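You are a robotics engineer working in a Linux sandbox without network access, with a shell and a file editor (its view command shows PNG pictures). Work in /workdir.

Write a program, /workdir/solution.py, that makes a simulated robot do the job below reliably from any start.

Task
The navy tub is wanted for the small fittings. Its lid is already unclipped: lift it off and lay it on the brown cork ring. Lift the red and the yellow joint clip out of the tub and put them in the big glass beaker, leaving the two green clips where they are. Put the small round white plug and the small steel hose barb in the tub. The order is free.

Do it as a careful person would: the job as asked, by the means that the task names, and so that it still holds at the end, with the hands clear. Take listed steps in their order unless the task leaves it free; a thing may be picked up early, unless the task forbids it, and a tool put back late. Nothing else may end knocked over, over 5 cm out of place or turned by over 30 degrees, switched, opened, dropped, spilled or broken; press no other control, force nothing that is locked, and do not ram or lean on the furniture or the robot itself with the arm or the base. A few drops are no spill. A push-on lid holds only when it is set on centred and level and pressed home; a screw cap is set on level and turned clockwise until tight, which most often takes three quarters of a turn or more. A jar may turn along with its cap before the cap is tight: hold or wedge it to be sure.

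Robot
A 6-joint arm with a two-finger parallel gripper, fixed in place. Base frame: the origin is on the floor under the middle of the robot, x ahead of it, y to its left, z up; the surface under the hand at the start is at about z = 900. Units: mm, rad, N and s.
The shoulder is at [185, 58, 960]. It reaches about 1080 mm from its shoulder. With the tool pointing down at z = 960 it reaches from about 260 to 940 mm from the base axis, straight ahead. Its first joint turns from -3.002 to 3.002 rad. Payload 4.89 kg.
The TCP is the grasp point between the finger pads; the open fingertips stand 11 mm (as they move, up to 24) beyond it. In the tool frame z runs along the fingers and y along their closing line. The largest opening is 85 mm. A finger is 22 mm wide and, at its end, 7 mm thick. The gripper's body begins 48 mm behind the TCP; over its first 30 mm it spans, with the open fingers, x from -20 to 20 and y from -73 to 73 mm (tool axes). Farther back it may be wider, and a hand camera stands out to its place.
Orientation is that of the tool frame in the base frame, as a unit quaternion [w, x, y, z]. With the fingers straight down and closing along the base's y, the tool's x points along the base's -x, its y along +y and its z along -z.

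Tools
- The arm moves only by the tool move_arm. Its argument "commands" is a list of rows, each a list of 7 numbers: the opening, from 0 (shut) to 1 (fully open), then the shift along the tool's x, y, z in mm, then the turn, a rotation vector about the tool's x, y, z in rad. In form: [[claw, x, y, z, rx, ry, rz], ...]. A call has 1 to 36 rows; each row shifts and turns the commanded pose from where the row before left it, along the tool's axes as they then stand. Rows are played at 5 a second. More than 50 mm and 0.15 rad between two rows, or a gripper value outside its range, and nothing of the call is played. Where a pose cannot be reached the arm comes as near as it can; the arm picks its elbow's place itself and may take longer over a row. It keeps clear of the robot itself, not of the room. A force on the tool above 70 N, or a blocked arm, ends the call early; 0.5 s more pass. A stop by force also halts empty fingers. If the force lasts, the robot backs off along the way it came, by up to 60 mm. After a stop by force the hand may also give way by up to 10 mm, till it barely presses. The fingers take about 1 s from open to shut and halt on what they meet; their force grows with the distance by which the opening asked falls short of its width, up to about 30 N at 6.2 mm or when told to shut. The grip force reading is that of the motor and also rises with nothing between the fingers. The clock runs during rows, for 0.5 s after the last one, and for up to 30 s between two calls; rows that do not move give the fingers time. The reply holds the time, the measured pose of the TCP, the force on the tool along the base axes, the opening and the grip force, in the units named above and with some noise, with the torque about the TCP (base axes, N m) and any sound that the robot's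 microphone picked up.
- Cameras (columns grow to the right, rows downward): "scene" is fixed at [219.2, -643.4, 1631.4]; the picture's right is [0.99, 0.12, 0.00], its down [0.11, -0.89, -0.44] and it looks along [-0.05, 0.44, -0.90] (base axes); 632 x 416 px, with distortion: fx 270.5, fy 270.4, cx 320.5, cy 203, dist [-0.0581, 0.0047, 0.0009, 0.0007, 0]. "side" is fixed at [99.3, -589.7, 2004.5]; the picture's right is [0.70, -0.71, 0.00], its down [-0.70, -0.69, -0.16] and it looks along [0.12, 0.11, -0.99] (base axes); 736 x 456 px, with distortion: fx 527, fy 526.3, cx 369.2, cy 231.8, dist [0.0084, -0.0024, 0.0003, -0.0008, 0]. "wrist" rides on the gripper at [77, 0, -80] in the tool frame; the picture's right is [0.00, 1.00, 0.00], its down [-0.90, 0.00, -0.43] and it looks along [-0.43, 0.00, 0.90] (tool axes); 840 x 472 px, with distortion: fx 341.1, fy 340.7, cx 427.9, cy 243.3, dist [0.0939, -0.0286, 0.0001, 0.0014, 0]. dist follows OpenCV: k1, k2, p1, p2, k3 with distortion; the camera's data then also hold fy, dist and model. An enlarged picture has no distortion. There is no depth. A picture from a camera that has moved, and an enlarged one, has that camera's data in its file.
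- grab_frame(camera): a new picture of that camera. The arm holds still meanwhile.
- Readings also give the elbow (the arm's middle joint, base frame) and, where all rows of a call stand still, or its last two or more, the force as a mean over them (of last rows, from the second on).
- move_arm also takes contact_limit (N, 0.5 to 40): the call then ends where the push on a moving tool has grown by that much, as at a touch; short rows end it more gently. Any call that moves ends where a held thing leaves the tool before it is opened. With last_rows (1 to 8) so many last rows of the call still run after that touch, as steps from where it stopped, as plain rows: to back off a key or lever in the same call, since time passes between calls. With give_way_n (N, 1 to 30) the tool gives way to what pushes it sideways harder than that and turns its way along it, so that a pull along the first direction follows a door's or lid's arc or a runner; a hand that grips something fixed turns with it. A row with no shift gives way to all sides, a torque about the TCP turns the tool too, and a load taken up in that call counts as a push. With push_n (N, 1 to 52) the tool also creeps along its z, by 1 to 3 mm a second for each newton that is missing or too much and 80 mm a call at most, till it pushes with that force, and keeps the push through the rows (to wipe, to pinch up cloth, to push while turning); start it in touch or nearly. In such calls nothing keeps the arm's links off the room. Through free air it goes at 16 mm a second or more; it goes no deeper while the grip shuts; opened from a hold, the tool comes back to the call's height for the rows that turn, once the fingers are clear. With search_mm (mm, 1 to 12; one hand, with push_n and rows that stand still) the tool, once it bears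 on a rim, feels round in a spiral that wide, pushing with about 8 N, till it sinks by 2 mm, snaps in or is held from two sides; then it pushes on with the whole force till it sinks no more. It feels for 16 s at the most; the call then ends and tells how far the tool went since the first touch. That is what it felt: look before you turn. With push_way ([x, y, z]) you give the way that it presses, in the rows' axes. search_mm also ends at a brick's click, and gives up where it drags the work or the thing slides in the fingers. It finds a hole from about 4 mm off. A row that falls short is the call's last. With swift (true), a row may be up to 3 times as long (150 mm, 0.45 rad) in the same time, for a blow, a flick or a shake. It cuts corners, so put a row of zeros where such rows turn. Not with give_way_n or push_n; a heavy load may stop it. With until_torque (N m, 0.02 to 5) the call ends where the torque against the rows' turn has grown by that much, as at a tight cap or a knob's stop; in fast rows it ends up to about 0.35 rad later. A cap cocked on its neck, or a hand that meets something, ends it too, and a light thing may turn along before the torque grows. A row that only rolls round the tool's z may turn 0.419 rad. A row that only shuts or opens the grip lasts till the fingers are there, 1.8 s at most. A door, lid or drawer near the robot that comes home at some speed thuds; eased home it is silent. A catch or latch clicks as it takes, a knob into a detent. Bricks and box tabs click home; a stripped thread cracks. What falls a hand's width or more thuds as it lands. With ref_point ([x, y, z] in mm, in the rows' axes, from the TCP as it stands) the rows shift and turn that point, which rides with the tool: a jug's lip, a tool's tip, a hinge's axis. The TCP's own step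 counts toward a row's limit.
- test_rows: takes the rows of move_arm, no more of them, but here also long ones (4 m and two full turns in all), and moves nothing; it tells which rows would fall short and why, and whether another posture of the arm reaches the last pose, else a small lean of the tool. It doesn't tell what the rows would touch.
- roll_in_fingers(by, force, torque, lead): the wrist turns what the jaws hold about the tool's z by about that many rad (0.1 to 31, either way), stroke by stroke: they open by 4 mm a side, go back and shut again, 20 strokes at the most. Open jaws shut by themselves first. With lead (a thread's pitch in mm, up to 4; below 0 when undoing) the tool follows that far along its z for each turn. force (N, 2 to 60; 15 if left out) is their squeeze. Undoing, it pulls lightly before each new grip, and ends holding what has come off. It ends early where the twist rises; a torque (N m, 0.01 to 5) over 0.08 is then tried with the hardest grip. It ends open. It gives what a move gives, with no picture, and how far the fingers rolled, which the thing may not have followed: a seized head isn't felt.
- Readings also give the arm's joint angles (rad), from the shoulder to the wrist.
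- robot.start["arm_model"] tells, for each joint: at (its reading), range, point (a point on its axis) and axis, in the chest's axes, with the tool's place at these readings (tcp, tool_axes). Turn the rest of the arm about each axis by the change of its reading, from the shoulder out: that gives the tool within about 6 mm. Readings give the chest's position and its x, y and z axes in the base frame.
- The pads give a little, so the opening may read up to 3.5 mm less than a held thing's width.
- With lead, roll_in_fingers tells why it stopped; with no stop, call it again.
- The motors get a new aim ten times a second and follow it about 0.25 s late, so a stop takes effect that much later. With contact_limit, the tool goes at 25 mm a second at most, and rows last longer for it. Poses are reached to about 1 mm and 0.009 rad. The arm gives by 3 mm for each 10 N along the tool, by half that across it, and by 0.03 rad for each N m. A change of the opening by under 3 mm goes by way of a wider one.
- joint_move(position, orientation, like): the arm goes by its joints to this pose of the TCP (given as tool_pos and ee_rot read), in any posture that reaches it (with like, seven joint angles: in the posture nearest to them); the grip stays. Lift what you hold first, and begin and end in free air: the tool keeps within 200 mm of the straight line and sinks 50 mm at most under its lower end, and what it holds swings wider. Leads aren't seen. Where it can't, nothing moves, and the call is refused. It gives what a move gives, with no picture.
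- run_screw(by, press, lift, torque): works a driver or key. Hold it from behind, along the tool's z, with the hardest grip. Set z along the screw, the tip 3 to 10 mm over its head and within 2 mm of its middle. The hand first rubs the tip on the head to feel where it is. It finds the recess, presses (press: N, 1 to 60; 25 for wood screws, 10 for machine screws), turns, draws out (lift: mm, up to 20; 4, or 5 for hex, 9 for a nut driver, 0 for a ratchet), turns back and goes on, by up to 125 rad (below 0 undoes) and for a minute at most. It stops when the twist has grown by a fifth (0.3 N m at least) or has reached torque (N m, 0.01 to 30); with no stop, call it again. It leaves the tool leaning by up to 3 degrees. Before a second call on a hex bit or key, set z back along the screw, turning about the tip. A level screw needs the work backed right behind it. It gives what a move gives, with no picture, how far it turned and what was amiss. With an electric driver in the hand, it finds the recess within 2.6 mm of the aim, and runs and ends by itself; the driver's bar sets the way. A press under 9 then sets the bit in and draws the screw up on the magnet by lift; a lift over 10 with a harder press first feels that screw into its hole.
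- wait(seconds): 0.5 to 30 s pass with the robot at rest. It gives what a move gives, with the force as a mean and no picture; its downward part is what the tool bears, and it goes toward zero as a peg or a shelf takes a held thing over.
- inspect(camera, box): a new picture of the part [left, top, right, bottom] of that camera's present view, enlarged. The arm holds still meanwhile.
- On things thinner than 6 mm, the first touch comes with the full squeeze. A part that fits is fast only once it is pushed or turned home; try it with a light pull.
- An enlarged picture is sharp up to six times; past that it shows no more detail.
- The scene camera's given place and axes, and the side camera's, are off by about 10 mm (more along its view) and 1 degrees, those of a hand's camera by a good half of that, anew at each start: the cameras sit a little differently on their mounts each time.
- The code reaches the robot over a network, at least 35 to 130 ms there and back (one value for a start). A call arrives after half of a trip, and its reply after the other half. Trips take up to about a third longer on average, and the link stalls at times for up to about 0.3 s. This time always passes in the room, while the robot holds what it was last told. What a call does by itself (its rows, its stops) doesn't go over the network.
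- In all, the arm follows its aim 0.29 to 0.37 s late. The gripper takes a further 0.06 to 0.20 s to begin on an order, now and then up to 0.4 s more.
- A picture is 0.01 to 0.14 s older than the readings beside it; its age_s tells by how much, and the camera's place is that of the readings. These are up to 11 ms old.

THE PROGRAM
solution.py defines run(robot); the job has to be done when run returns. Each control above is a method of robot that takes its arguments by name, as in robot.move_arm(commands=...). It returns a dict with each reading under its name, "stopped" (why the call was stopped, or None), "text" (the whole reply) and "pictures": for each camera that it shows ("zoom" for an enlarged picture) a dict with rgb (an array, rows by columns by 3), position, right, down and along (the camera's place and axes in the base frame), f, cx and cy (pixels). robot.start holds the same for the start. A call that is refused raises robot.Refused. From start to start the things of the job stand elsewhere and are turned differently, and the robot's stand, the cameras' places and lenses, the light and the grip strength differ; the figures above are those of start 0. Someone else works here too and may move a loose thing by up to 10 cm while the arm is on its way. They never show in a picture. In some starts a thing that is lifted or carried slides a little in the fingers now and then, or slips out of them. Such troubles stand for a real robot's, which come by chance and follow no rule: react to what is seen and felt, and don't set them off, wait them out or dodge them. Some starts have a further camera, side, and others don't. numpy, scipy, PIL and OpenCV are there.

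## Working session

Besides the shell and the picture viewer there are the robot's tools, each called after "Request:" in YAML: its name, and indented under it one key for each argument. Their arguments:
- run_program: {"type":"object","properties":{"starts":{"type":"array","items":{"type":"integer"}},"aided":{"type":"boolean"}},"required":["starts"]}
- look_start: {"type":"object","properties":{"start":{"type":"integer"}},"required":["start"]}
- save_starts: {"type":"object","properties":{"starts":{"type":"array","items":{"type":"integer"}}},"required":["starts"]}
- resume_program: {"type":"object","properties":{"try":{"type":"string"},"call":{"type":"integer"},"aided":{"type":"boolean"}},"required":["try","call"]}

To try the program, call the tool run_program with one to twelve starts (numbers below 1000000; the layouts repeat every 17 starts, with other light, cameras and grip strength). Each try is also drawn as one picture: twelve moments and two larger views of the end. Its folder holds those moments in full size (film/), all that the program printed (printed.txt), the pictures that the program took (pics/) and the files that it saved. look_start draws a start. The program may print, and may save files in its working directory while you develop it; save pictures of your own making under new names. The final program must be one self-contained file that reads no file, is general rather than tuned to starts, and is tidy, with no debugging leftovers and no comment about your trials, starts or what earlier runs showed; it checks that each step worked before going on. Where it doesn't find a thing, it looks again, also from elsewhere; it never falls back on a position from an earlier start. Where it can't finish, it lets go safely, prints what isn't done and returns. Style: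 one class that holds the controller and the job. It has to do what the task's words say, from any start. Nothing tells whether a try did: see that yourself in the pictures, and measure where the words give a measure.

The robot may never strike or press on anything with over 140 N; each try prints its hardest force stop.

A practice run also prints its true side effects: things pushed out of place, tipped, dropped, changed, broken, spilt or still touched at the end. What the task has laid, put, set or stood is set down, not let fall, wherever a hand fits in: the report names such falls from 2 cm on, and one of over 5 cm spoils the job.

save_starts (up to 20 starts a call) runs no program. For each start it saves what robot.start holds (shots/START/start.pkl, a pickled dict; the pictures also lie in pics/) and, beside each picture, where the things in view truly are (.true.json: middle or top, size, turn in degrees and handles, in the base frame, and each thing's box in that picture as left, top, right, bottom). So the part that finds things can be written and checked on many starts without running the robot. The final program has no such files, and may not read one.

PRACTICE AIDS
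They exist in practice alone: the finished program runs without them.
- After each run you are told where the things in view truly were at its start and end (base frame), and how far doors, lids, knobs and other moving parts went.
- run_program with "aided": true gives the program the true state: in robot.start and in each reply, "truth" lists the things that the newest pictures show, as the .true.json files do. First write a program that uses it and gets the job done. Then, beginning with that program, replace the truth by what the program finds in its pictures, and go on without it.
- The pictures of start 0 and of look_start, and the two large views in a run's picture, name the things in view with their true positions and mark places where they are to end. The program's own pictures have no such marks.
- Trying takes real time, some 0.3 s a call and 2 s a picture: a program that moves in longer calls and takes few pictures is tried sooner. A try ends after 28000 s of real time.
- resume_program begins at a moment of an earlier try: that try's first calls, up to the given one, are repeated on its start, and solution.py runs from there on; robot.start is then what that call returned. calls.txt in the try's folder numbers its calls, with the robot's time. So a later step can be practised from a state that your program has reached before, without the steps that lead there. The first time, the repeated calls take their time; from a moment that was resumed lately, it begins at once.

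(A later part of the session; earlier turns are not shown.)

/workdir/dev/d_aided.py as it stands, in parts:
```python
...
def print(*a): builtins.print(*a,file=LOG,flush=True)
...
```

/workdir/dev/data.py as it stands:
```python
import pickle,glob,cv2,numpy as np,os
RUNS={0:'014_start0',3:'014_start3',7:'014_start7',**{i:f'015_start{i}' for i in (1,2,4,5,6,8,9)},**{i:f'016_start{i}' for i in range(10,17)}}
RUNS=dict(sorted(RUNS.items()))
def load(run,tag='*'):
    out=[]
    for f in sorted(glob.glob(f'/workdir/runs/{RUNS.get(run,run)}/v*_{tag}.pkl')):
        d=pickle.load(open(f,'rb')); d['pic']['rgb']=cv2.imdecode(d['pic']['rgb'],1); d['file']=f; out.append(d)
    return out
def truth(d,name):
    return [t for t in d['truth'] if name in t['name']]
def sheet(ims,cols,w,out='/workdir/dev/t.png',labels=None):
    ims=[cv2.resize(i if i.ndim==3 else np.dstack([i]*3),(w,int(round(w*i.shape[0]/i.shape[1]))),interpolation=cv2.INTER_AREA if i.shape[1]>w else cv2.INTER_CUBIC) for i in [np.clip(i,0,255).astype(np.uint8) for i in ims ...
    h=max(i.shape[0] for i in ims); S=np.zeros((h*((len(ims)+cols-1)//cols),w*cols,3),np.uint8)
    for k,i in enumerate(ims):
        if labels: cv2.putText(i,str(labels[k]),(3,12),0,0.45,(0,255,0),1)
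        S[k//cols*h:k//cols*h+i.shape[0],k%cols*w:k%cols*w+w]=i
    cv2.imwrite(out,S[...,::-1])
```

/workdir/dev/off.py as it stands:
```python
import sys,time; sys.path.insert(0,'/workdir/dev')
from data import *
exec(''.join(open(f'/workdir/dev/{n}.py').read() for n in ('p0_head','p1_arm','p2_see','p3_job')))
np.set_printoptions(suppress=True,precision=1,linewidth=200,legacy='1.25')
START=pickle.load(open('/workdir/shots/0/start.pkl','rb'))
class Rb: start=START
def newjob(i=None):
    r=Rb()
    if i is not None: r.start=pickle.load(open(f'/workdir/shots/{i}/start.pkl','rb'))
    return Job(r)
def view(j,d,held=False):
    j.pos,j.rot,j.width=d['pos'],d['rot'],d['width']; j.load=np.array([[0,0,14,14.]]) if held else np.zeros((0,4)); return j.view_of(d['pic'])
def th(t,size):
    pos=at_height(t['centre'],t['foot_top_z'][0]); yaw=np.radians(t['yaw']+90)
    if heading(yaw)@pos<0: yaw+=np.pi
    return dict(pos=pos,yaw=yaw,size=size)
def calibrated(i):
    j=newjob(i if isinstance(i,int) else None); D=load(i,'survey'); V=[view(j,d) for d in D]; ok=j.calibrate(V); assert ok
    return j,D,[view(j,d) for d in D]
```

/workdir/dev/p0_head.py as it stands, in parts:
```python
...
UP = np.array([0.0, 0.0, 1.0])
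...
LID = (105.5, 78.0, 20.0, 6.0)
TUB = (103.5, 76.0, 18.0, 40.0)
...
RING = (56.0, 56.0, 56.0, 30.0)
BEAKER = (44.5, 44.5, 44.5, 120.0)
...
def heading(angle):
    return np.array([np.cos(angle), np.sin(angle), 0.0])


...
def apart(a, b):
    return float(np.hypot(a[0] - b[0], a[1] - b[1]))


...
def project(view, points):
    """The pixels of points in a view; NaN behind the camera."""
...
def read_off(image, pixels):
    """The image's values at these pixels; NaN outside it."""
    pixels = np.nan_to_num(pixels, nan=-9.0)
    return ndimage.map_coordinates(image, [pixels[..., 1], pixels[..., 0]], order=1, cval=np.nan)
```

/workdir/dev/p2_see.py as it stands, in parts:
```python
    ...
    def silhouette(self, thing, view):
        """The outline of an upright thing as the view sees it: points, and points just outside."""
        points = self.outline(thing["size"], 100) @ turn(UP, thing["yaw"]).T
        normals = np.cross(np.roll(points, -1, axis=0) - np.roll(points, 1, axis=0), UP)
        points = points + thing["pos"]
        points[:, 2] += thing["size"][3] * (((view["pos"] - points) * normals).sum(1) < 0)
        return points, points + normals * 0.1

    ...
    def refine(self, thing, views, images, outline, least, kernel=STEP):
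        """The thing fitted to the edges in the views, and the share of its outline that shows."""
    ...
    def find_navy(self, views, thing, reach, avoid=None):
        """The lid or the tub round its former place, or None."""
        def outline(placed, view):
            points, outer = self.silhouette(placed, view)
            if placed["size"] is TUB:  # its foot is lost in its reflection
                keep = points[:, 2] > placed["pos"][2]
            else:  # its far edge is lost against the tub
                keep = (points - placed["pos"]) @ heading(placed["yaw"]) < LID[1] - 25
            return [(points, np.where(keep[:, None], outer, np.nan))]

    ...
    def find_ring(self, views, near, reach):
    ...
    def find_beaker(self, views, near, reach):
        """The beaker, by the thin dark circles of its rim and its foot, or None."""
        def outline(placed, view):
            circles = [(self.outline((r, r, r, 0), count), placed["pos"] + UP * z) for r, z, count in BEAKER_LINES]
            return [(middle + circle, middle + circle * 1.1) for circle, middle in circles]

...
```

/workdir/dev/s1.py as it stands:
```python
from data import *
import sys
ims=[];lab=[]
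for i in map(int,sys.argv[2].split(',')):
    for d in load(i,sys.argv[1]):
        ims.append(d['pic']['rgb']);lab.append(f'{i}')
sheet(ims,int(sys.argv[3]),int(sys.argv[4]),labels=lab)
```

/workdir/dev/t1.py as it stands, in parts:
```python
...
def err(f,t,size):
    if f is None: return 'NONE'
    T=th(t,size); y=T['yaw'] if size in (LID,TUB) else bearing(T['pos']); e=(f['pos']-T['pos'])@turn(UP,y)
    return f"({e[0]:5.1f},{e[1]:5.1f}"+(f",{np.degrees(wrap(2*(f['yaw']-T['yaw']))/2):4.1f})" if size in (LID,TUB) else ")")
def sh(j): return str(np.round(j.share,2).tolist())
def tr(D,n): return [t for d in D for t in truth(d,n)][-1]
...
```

View /workdir/dev/t.png

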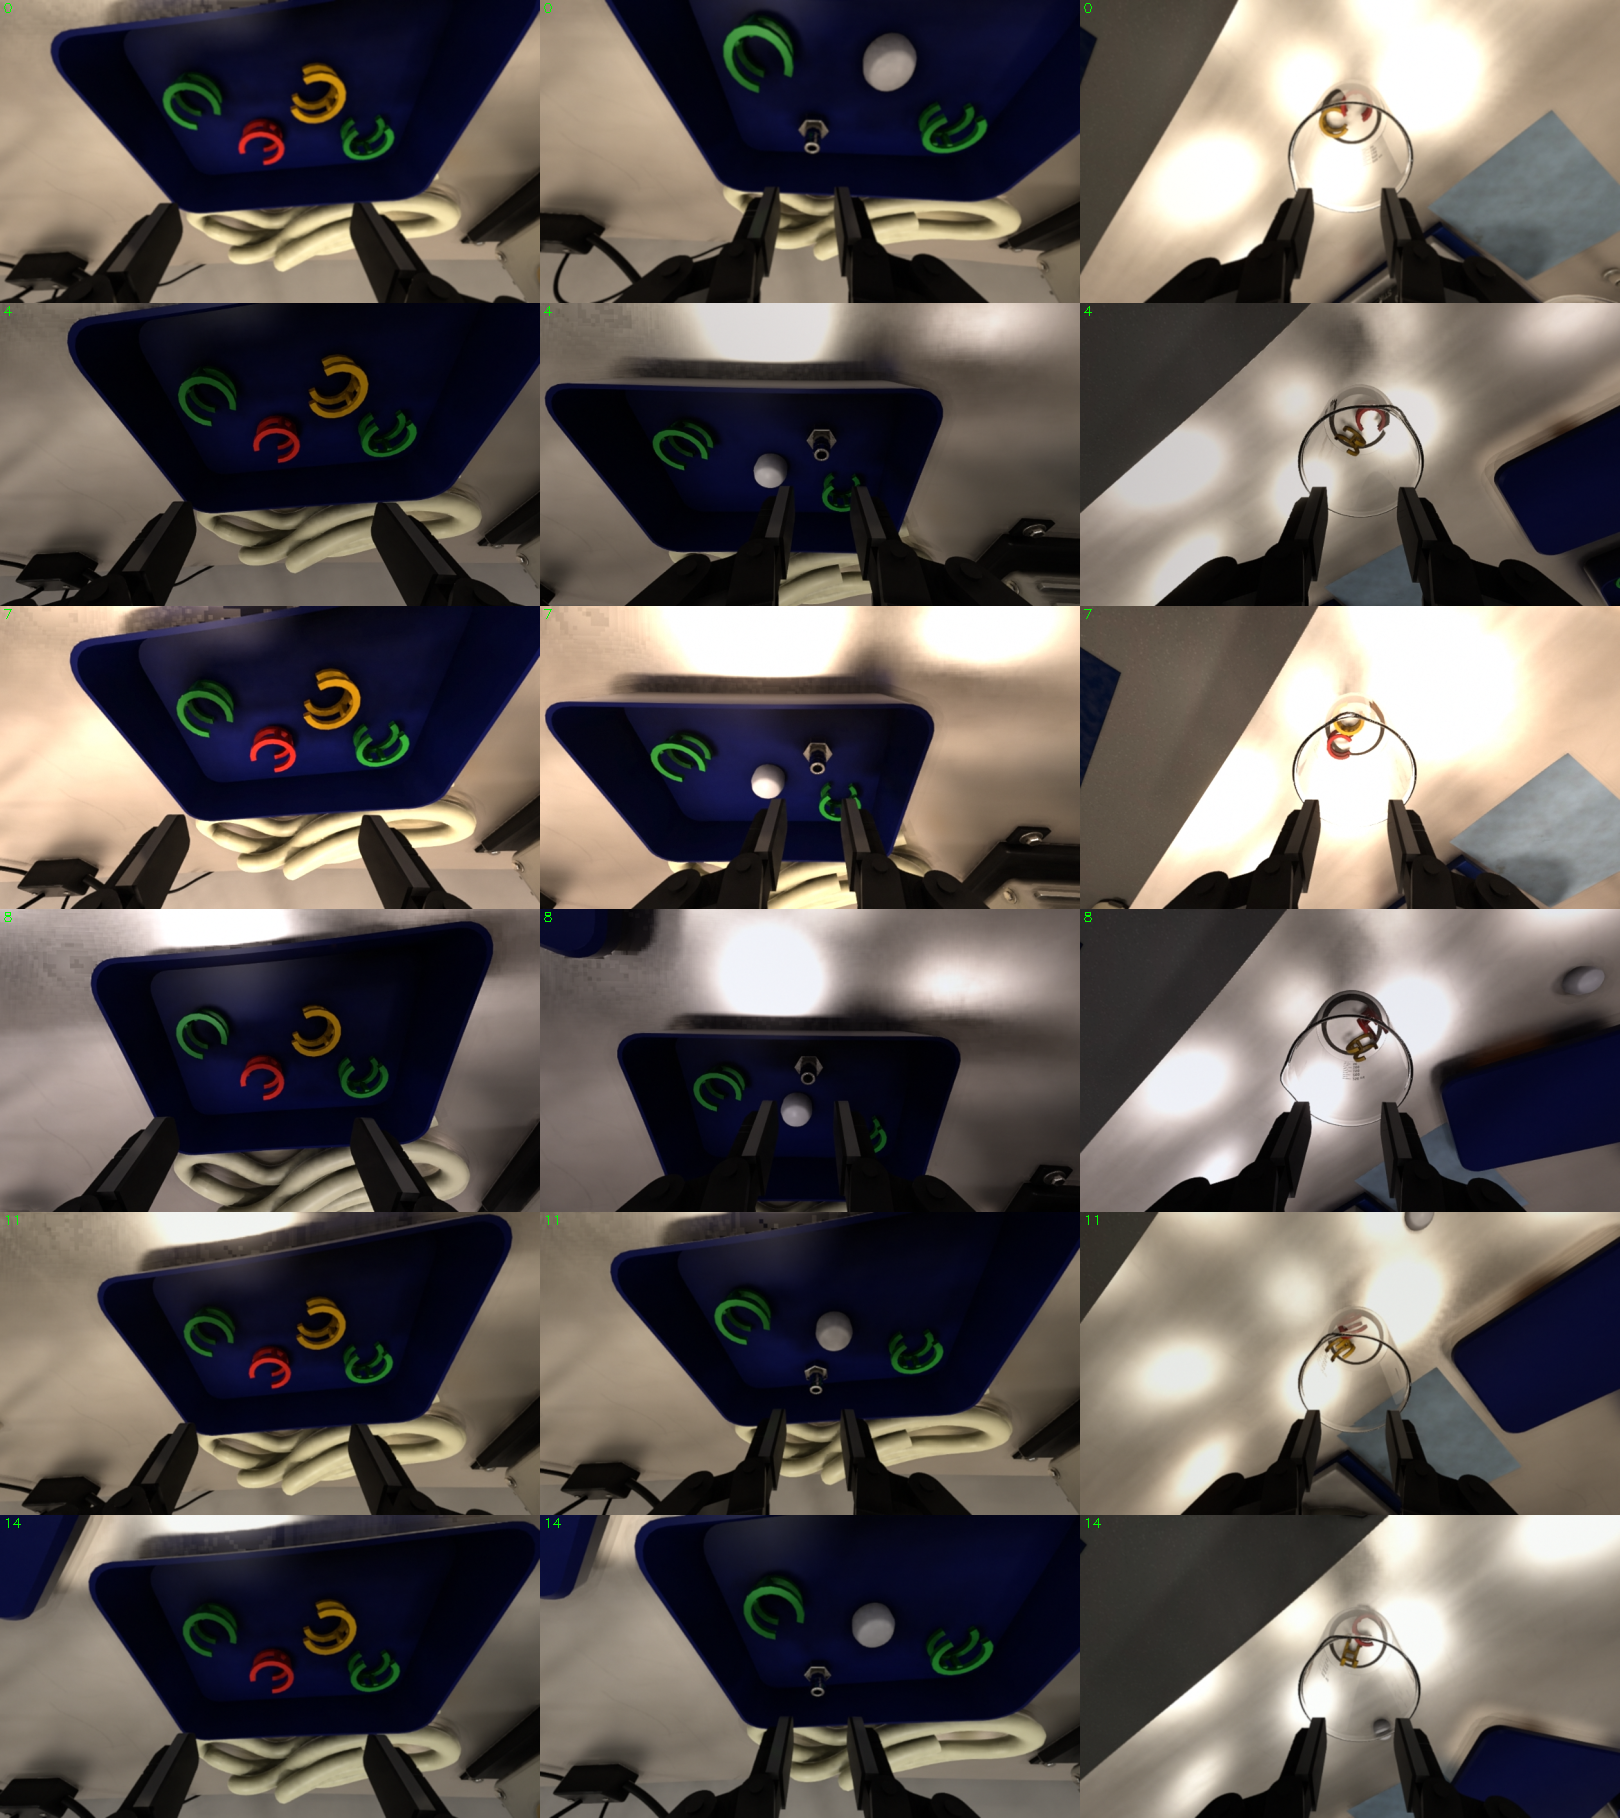

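```bash
cd /workdir/dev && cat > t4.py <<'E'
from off import *
from t1 import tr,err,sh
for i in RUNS:
    j,D,V=calibrated(i); out=[i]; rng=np.random.default_rng(i)
    def off(t,size,s=6): 
        T=th(t,size); T['pos']=T['pos']+np.append(rng.normal(0,s,2),0); T['yaw']+=rng.normal(0,.03); return T
    for d in load(i,'lid')[-1:]:
        v=view(j,d); T=truth(d,'tub lid')[0]; out+=['lid',err(j.find_navy([v],off(T,LID),110),T,LID),sh(j)]
        T=tr(D,'cork'); out+=['r',err(j.find_ring([v],off(T,RING)['pos'],110),T,RING),sh(j)]
    for d in load(i,'ring'):
        v=view(j,d); T=tr(D,'cork'); out+=['ring',err(j.find_ring([v],off(T,RING)['pos'],110),T,RING),sh(j)]
    for d in load(i,'laid'):
        v=view(j,d); T=truth(d,'tub lid')[0]; out+=['laid',err(j.find_navy([v],off(T,LID),110),T,LID),sh(j)]
    print(*out); out=['    ']
    for d in load(i,'tub')[:1]+load(i,'tub')[-2:]+load(i,'clip')[:1]:
        v=view(j,d); T=truth(d,'clip tub')[0]; out+=[err(j.find_navy([v],off(T,TUB),110),T,TUB),sh(j)]
    print(*out,end=' B ');out=[]
    for d in load(i,'beaker')[:3]:
        v=view(j,d,d['width']<35); T=truth(d,'beaker')[0]; out+=[err(j.find_beaker([v],off(T,BEAKER)['pos'],110),T,BEAKER),sh(j)]
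    print(*out)
E
python t4.py; python s1.py lid 0,4,6,11,14,15 3 560; cp t.png t2.png; python s1.py ring 10,11,14,15,16 4 420
```

```text
0 lid (  0.2,  1.1, 0.5) 1.0 r ( -1.9,  0.3) [0.98, 1.0] ring ( -1.6,  0.9) [0.52, 1.0] laid ( -4.1,  0.4, 0.4) 1.0
     ( -1.9,  0.4,-0.2) 0.97 ( -1.4,  0.2, 0.4) 0.96 ( -2.1,  0.6, 0.2) 1.0 ( -0.1,  0.8, 0.1) 1.0 B ( -1.5,  1.8) [0.96, 10.69] ( -1.5,  1.8) [0.81, 9.92] ( -1.6,  1.8) [0.92, 9.39]
1 lid ( -0.7,  0.3,-0.3) 0.78 r NONE [0.5, 0.27] ring ( -5.2,  1.9) [0.51, 0.82] laid ( -1.6,  0.0,-0.1) 1.0
     (  0.4,  0.5, 0.2) 1.0 (  0.4,  0.5, 0.2) 1.0 (  0.6,  0.5, 0.1) 1.0 ( -0.7, -0.2,-0.0) 1.0 B 
2 lid ( -1.0,  1.3, 0.4) 0.98 r NONE [0.28, 0.2] ring NONE [0.52, 0.52] laid ( -2.3,  0.1, 0.1) 1.0
     ( -0.6,  0.7, 0.0) 1.0 ( -0.3,  0.5, 0.3) 1.0 (  0.1,  0.4, 0.2) 1.0 ( -0.6,  1.0, 0.1) 1.0 B (  1.5,  0.1) [0.97, 11.05] (  1.3,  0.1) [0.88, 10.57] (  1.4,  0.1) [0.96, 10.61]
3 lid (  1.0,  0.9,-0.3) 0.82 r NONE [0.0, 0.0] ring ( -1.8,  1.8) [0.58, 0.75] laid ( -1.7,  2.1,-0.9) 0.98
     ( -0.3, -0.3,-0.1) 1.0 ( -0.3, -0.2,-0.1) 1.0 ( -0.8, -0.6,-0.1) 1.0 ( -0.5,  0.6,-0.1) 1.0 B (  0.7,  2.0) [0.97, 10.57] (  0.9,  2.3) [0.91, 10.21]
4 lid ( -1.0,  4.8, 0.4) 0.88 r ( -1.0,  6.0) [0.55, 0.93] ring NONE [0.57, 0.4] laid ( -3.9,  1.4,-0.2) 1.0
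     ( -0.8,  0.5, 0.5) 1.0 ( -0.3,  0.7, 0.5) 1.0 ( -0.0,  0.8, 0.5) 1.0 ( -0.8,  1.4, 0.2) 1.0 B (  0.3, -0.5) [0.97, 10.5] (  0.1, -0.6) [0.92, 10.51] (  0.3, -0.7) [1.0, 10.57]
5 lid (  0.8,  0.0, 0.4) 0.92 r NONE [0.0, 0.0] ring NONE [0.66, 0.62] laid ( -3.2,  0.7, 0.2) 1.0
     ( -0.7,  0.2, 0.5) 1.0 ( -0.3,  0.2, 0.3) 1.0 ( -0.1,  0.4, 0.4) 1.0 (  0.1,  1.0, 0.1) 1.0 B (  0.4, -1.8) [0.96, 10.67] (  0.4, -1.9) [0.84, 9.94] (  0.4, -2.0) [0.96, 9.65]
6 lid (  0.8,  1.7, 0.3) 1.0 r ( -0.8,  5.2) [0.77, 0.94] ring (  3.1,  3.6) [0.54, 0.88] laid ( -2.1,  2.4,-0.0) 1.0
     ( -0.2,  0.5, 0.3) 1.0 ( -1.1,  0.1, 0.2) 0.96 ( -1.1,  0.2, 0.2) 1.0 (  0.4,  1.4, 0.3) 1.0 B ( -2.4,  1.6) [1.0, 10.67] ( -2.4,  1.4) [0.84, 8.82] ( -2.6,  1.7) [1.0, 8.36]
7 lid (  0.4,  2.5, 0.5) 1.0 r NONE [0.0, 0.0] ring (  1.9,  1.0) [0.79, 1.0] laid ( -3.6, -2.2, 0.8) 1.0
     ( -1.1,  0.9, 0.4) 1.0 ( -0.6,  1.1, 0.7) 1.0 ( -0.4,  1.0, 0.8) 0.98 ( -0.2,  1.4, 0.3) 1.0 B (  1.5,  0.1) [0.95, 10.73] (  1.5,  0.1) [0.81, 9.24] (  1.6,  0.2) [0.95, 9.34]
8 lid ( -0.7,  5.1, 0.6) 1.0 r NONE [0.05, 0.0] ring NONE [0.5, 0.6] laid ( -4.7,  1.3,-0.3) 0.98
     ( -1.9,  0.9,-0.2) 0.98 ( -1.4,  0.7, 0.8) 0.98 ( -2.1,  0.3, 0.6) 0.98 ( -0.8,  2.2,-0.1) 1.0 B ( -2.5,  2.4) [0.94, 10.25] ( -2.5,  2.6) [0.93, 9.6] ( -2.5,  2.3) [0.95, 9.72]
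9 lid (  0.8,  2.0, 0.2) 1.0 r NONE [0.0, 0.0] ring NONE [0.72, 0.48] laid ( -2.9,  0.6, 0.0) 1.0
     ( -2.1,  1.1, 0.0) 0.97 ( -2.5, -1.2, 0.2) 0.78 ( -2.5, -0.0, 0.2) 1.0 ( -0.2,  1.4, 0.1) 1.0 B ( -3.1, -0.5) [0.98, 10.66] ( -3.0, -0.7) [0.87, 9.95]
10 lid ( -0.3,  2.4, 0.2) 0.8 r NONE [0.32, 0.67] ring NONE [0.52, 0.42] ring NONE [0.0, 0.0] laid ( -3.5,  0.4, 0.1) 1.0
     ( -1.0, -0.4, 0.3) 1.0 ( -0.1, -0.4, 0.2) 1.0 ( -0.0, -0.7, 0.2) 1.0 ( -0.8, -0.2, 0.3) 1.0 B ( -2.9,  1.4) [0.99, 12.08] ( -2.4,  1.0) [0.91, 5.82] ( -2.9,  1.4) [0.89, 11.13]
11 lid (  0.6,  3.9, 0.9) 1.0 r NONE [0.0, 0.0] ring ( -2.0,  2.1) [0.69, 0.72] ring NONE [0.11, 0.3] laid ( -4.5,  3.4,-0.4) 0.95
     ( -3.2,  0.9,-0.4) 0.95 ( -1.7,  0.5, 1.0) 0.92 ( -3.1,  1.2,-0.5) 0.95 ( -3.4,  0.9,-0.3) 0.92 B (  0.7,  0.6) [1.0, 10.62] (  2.3, -0.1) [0.83, 5.57] (  1.2,  0.7) [0.89, 10.95]
12 lid ( -0.8,  5.5,-0.2) 0.8 r NONE [0.0, 0.0] ring NONE [0.62, 0.68] ring NONE [0.2, 0.32] laid ( -2.6, -3.3,-0.6) 1.0
     ( -2.2, -0.2,-0.7) 0.97 ( -1.4, -0.1, 0.0) 0.94 ( -2.0,  0.1,-0.2) 0.96 ( -2.1, -0.2,-0.3) 0.95 B (  0.2, -1.6) [0.85, 9.43] (  1.3, -1.3) [0.82, 5.05] ( -0.2, -1.7) [0.76, 9.03]
13 lid (  0.1,  2.9, 0.4) 0.92 r NONE [0.5, 0.67] ring ( -4.5,  2.2) [0.57, 0.78] ring NONE [0.38, 0.36] laid ( -1.8,  2.4, 0.3) 1.0
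     ( -0.4,  0.3, 0.2) 1.0 (  0.8,  0.2, 0.1) 0.95 (  0.5,  0.3, 0.1) 1.0 ( -0.2, -0.1, 0.2) 1.0 B (  1.0,  1.1) [1.0, 11.34] (  1.2,  0.9) [0.89, 5.95] (  0.8,  0.7) [0.9, 10.69]
14 lid (  0.4,  4.4, 0.8) 1.0 r NONE [0.02, 0.0] ring NONE [0.68, 0.57] ring NONE [0.11, 0.21] laid ( -5.0, -3.7,-0.4) 1.0
     ( -4.0, -0.2,-0.3) 0.95 ( -2.3, -0.5, 1.0) 0.94 ( -2.1, -0.3, 1.0) 1.0 ( -3.6, -0.3, 0.4) 0.95 B (  0.1,  0.9) [0.97, 10.2] (  1.3,  1.0) [0.82, 4.58] (  0.2,  1.1) [0.93, 9.06]
15 lid (  0.9,  0.9,-0.2) 1.0 r ( -4.6,  3.8) [0.85, 0.93] ring ( -2.9, -1.0) [0.41, 0.96] ring NONE [0.18, 0.47] laid ( -1.7,  0.6,-0.4) 1.0
     ( -0.2,  0.2,-0.2) 1.0 (  0.3,  0.3,-0.0) 0.94 (  0.1,  0.1, 0.0) 1.0 (  0.1,  0.2, 0.1) 1.0 B ( -1.1, -2.0) [0.92, 10.57] ( -1.3, -1.8) [0.92, 5.64] ( -0.9, -1.9) [0.8, 9.52]
16 lid ( -0.3,  0.9, 1.1) 0.9 r ( -0.7,  1.8) [0.57, 0.73] ring NONE [0.62, 0.62] ring NONE [0.05, 0.33] laid ( -4.6, -0.9, 0.5) 1.0
     ( -1.4,  1.7, 0.2) 0.98 ( -1.2,  1.7, 1.1) 0.9 ( -0.9,  1.3, 1.0) 0.95 ( -1.3,  1.7, 0.1) 0.97 B (  0.5,  1.9) [0.98, 10.15] (  1.4,  0.3) [0.86, 4.73] (  0.7,  1.7) [0.96, 10.12]
```

View /workdir/dev/t2.png

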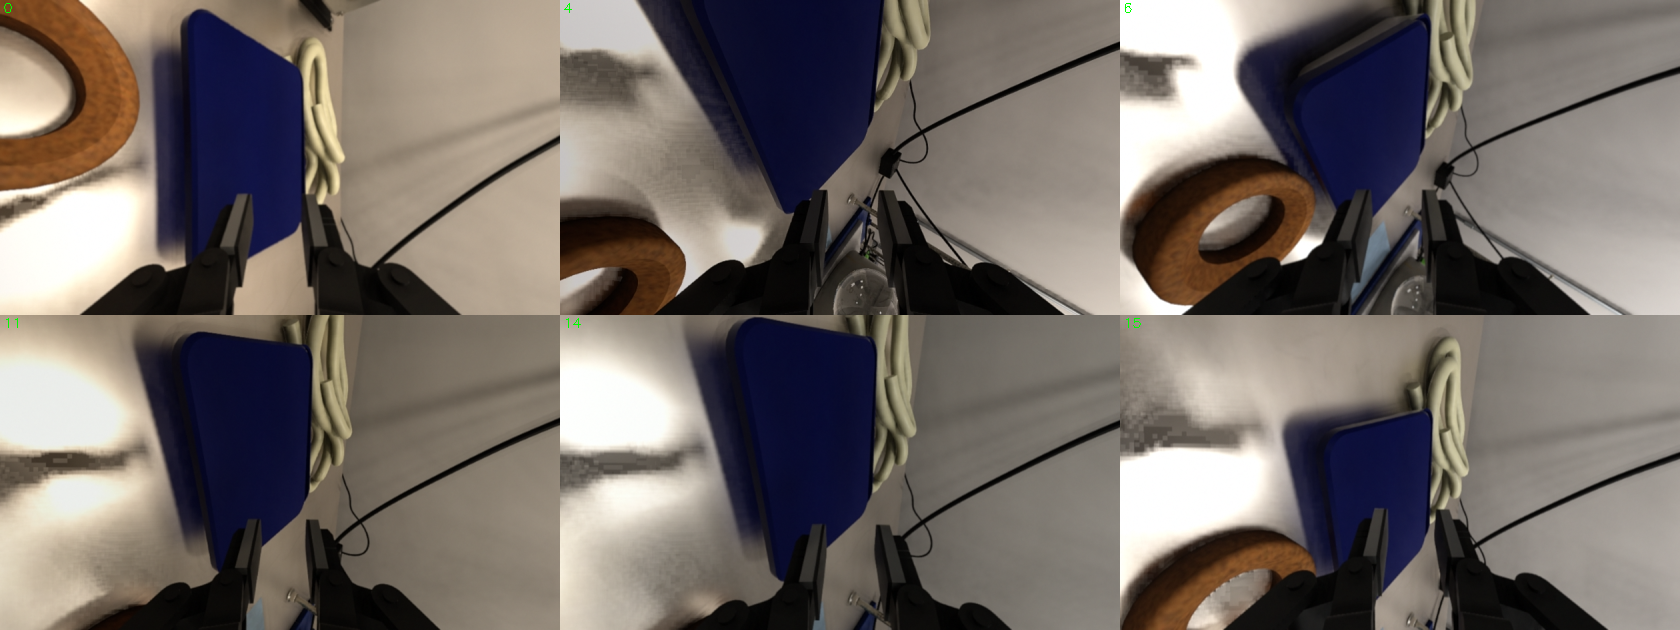

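View /workdir/dev/t.png

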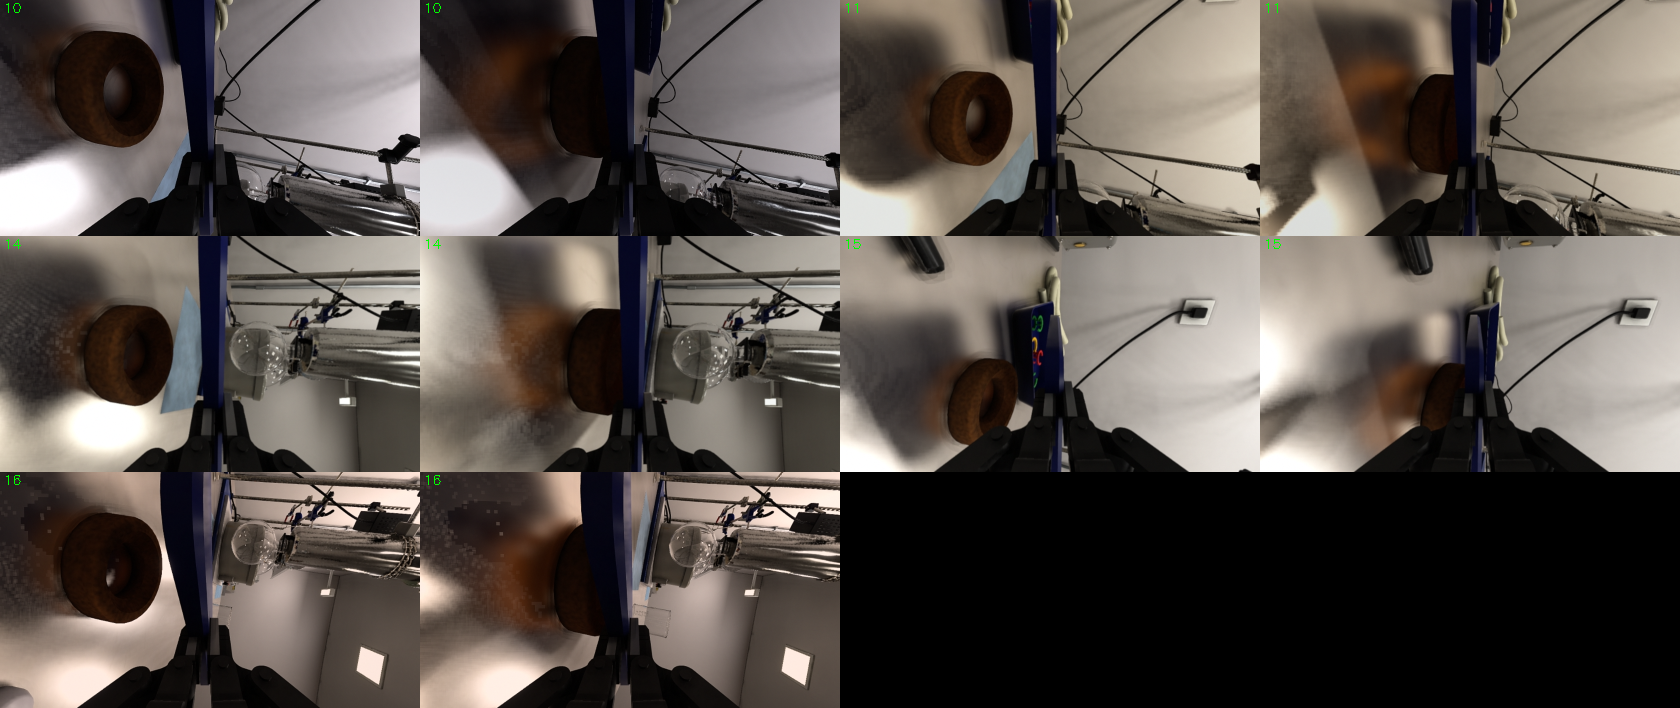

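```bash
cd /workdir/dev && cat > t5.py <<'E'
from off import *
from t1 import tr,err,sh
for i in RUNS:
    j,D,V=calibrated(i); out=[i]; T=tr(D,'cork'); R=th(T,RING)
    for vs in [V]+[[view(j,d)] for d in load(i,'ring')]:
        v=vs[0]
        band=R['pos']+j.outline((46,46,46,0),40)+UP*30
        hsv=cv2.cvtColor(v['rgb'],cv2.COLOR_RGB2HSV); p=project(v,band); h,s,val=[read_off(hsv[...,k]+v['blind'],p) for k in range(3)]; h=(h+180)%360-180
        if len(vs)==1 and len(out)<6: out+=['hsv',np.nanpercentile(h,[10,90]).round(),np.nanpercentile(s,10).round(2),np.nanpercentile(val,10).round()]
        ims=[40*np.log(v['rgb'][...,1:].mean(2)+8) for v in vs]
        f,s=j.refine(dict(R,pos=R['pos']+(4,4,0)),vs,ims,lambda placed,view:[j.silhouette(placed,view)],7)
        fs=[j.refine(dict(R,pos=R['pos']+heading(a)*45),vs,ims,lambda placed,view:[j.silhouette(placed,view)],7) for a in np.arange(6)*1.05] if len(vs)==1 else []
        out+=[err(f,T,RING),round(s,2),'f',round(max([s for f,s in fs if apart(f['pos'],R['pos'])>12]+[0]),2),'|']
    print(*out)
E
python t5.py 2>&1 | grep -v -i -e warn -e nanq; grep -h -A1 'STOP' ../runs/016_start1[0-6]/log.txt | grep -c lay_lid; grep -h 'feel' ../runs/016_start1[0-2]/log.txt | head -12
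```

```text
0 ( -1.1,  1.7) 0.73 f 0 | ( -2.0,  1.3) 0.43 f 0.17 |
1 (  2.0,  0.3) 0.87 f 0 | ( -5.5,  2.2) 0.44 f 0.23 |
2 ( -2.6,  1.2) 1.0 f 0 | ( -3.0,  3.3) 0.47 f 0.18 |
3 (  1.3, -1.1) 1.0 f 0 | ( -2.4,  2.1) 0.5 f 0.17 |
4 ( -3.1,  2.3) 0.96 f 0 | ( -4.0,  5.7) 0.46 f 0.13 |
5 ( -5.2,  2.4) 0.99 f 0 | ( -3.0,  1.7) 0.54 f 0.14 |
6 (  4.1,  5.1) 0.61 f 0 | (  1.5,  3.1) 0.56 f 0.29 |
7 ( -3.0,  2.9) 1.0 f 0 | (  2.0,  1.7) 0.64 f 0.14 |
8 ( -6.2,  2.2) 1.0 f 0 | ( -3.6,  5.3) 0.45 f 0.15 |
9 ( -2.4,  1.6) 0.98 f 0 | ( -2.0,  2.4) 0.57 f 0.14 |
10 ( -2.8,  0.6) 0.93 f 0 | ( -3.0,  3.7) 0.45 f 0.2 | (  4.2, -0.9) 0.58 f 0.37 |
11 (-10.0,  3.4) 0.85 f 0 | ( -3.3,  2.3) 0.56 f 0.13 | (  4.9,  0.4) 0.86 f 0.46 |
12 ( -6.5, -2.1) 1.0 f 0 | ( -1.6,  6.9) 0.52 f 0.16 | (  2.6, -5.0) 0.4 f 0.37 |
13 ( -1.8,  1.6) 1.0 f 0 | ( -4.6,  2.4) 0.43 f 0.18 | (  3.3, -0.7) 0.68 f 0.38 |
14 (-10.0, -1.4) 1.0 f 0 | (  0.6,  6.5) 0.55 f 0.13 | (  4.3, -3.3) 0.5 f 0.38 |
15 (  3.0,  0.7) 0.61 f 0 | (  2.2, -1.8) 0.71 f 0.29 | (  4.1, -3.6) 0.68 f 0.35 |
16 ( -5.5,  4.6) 0.93 f 0 | ( -0.8,  2.8) 0.53 f 0.22 | (  0.1, -4.3) 0.77 f 0.36 |
0
. 23.5 feel lift_lid [776.  37. 950.] ask 26.0 w 26.3 gf 0.0 F [-0.6, 0.4, 0.4]
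. 35.5 feel lay_lid [587. -32. 966.] ask 0 w 5.2 gf 21.4 F [-0.4, -0.8, 0.6]
. 62.4 feel pick [892.  17. 933.] ask 54.0 w 54.2 gf 0.1 F [0.0, -0.1, 0.5]
. 76.5 feel put_in_beaker [ 378. -225. 1006.] ask 0.0 w 32.3 gf 23.3 F [0.1, -0.5, 0.3]
. 93.1 feel pick [859.  58. 932.] ask 54.0 w 54.1 gf 0.0 F [-0.8, -0.5, -0.5]
. 107.2 feel put_in_beaker [ 376. -226. 1006.] ask 0.0 w 33.1 gf 23.0 F [0.3, -0.2, -0.5]
. 120.2 feel pick [359. -19. 926.] ask 49.0 w 49.0 gf 0.1 F [-0.8, 0.3, 0.7]
. 134.7 feel put_in_tub [877.  36. 932.] ask 0.0 w 27.0 gf 22.7 F [0.7, -0.8, 0.6]
. 146.9 feel pick [447.  20. 926.] ask 43.0 w 43.4 gf 0.1 F [0.2, -0.3, -0.2]
. 161.0 feel put_in_tub [838.  56. 930.] ask 0.0 w 20.0 gf 22.6 F [-0.3, -0.1, 0.1]
. 22.5 feel lift_lid [777. -65. 949.] ask 26.0 w 26.4 gf 0.2 F [0.1, 0.5, -0.1]
. 34.3 feel lay_lid [ 610. -215.  966.] ask 0 w 5.4 gf 30.4 F [0.4, 0.1, -1.2]
```

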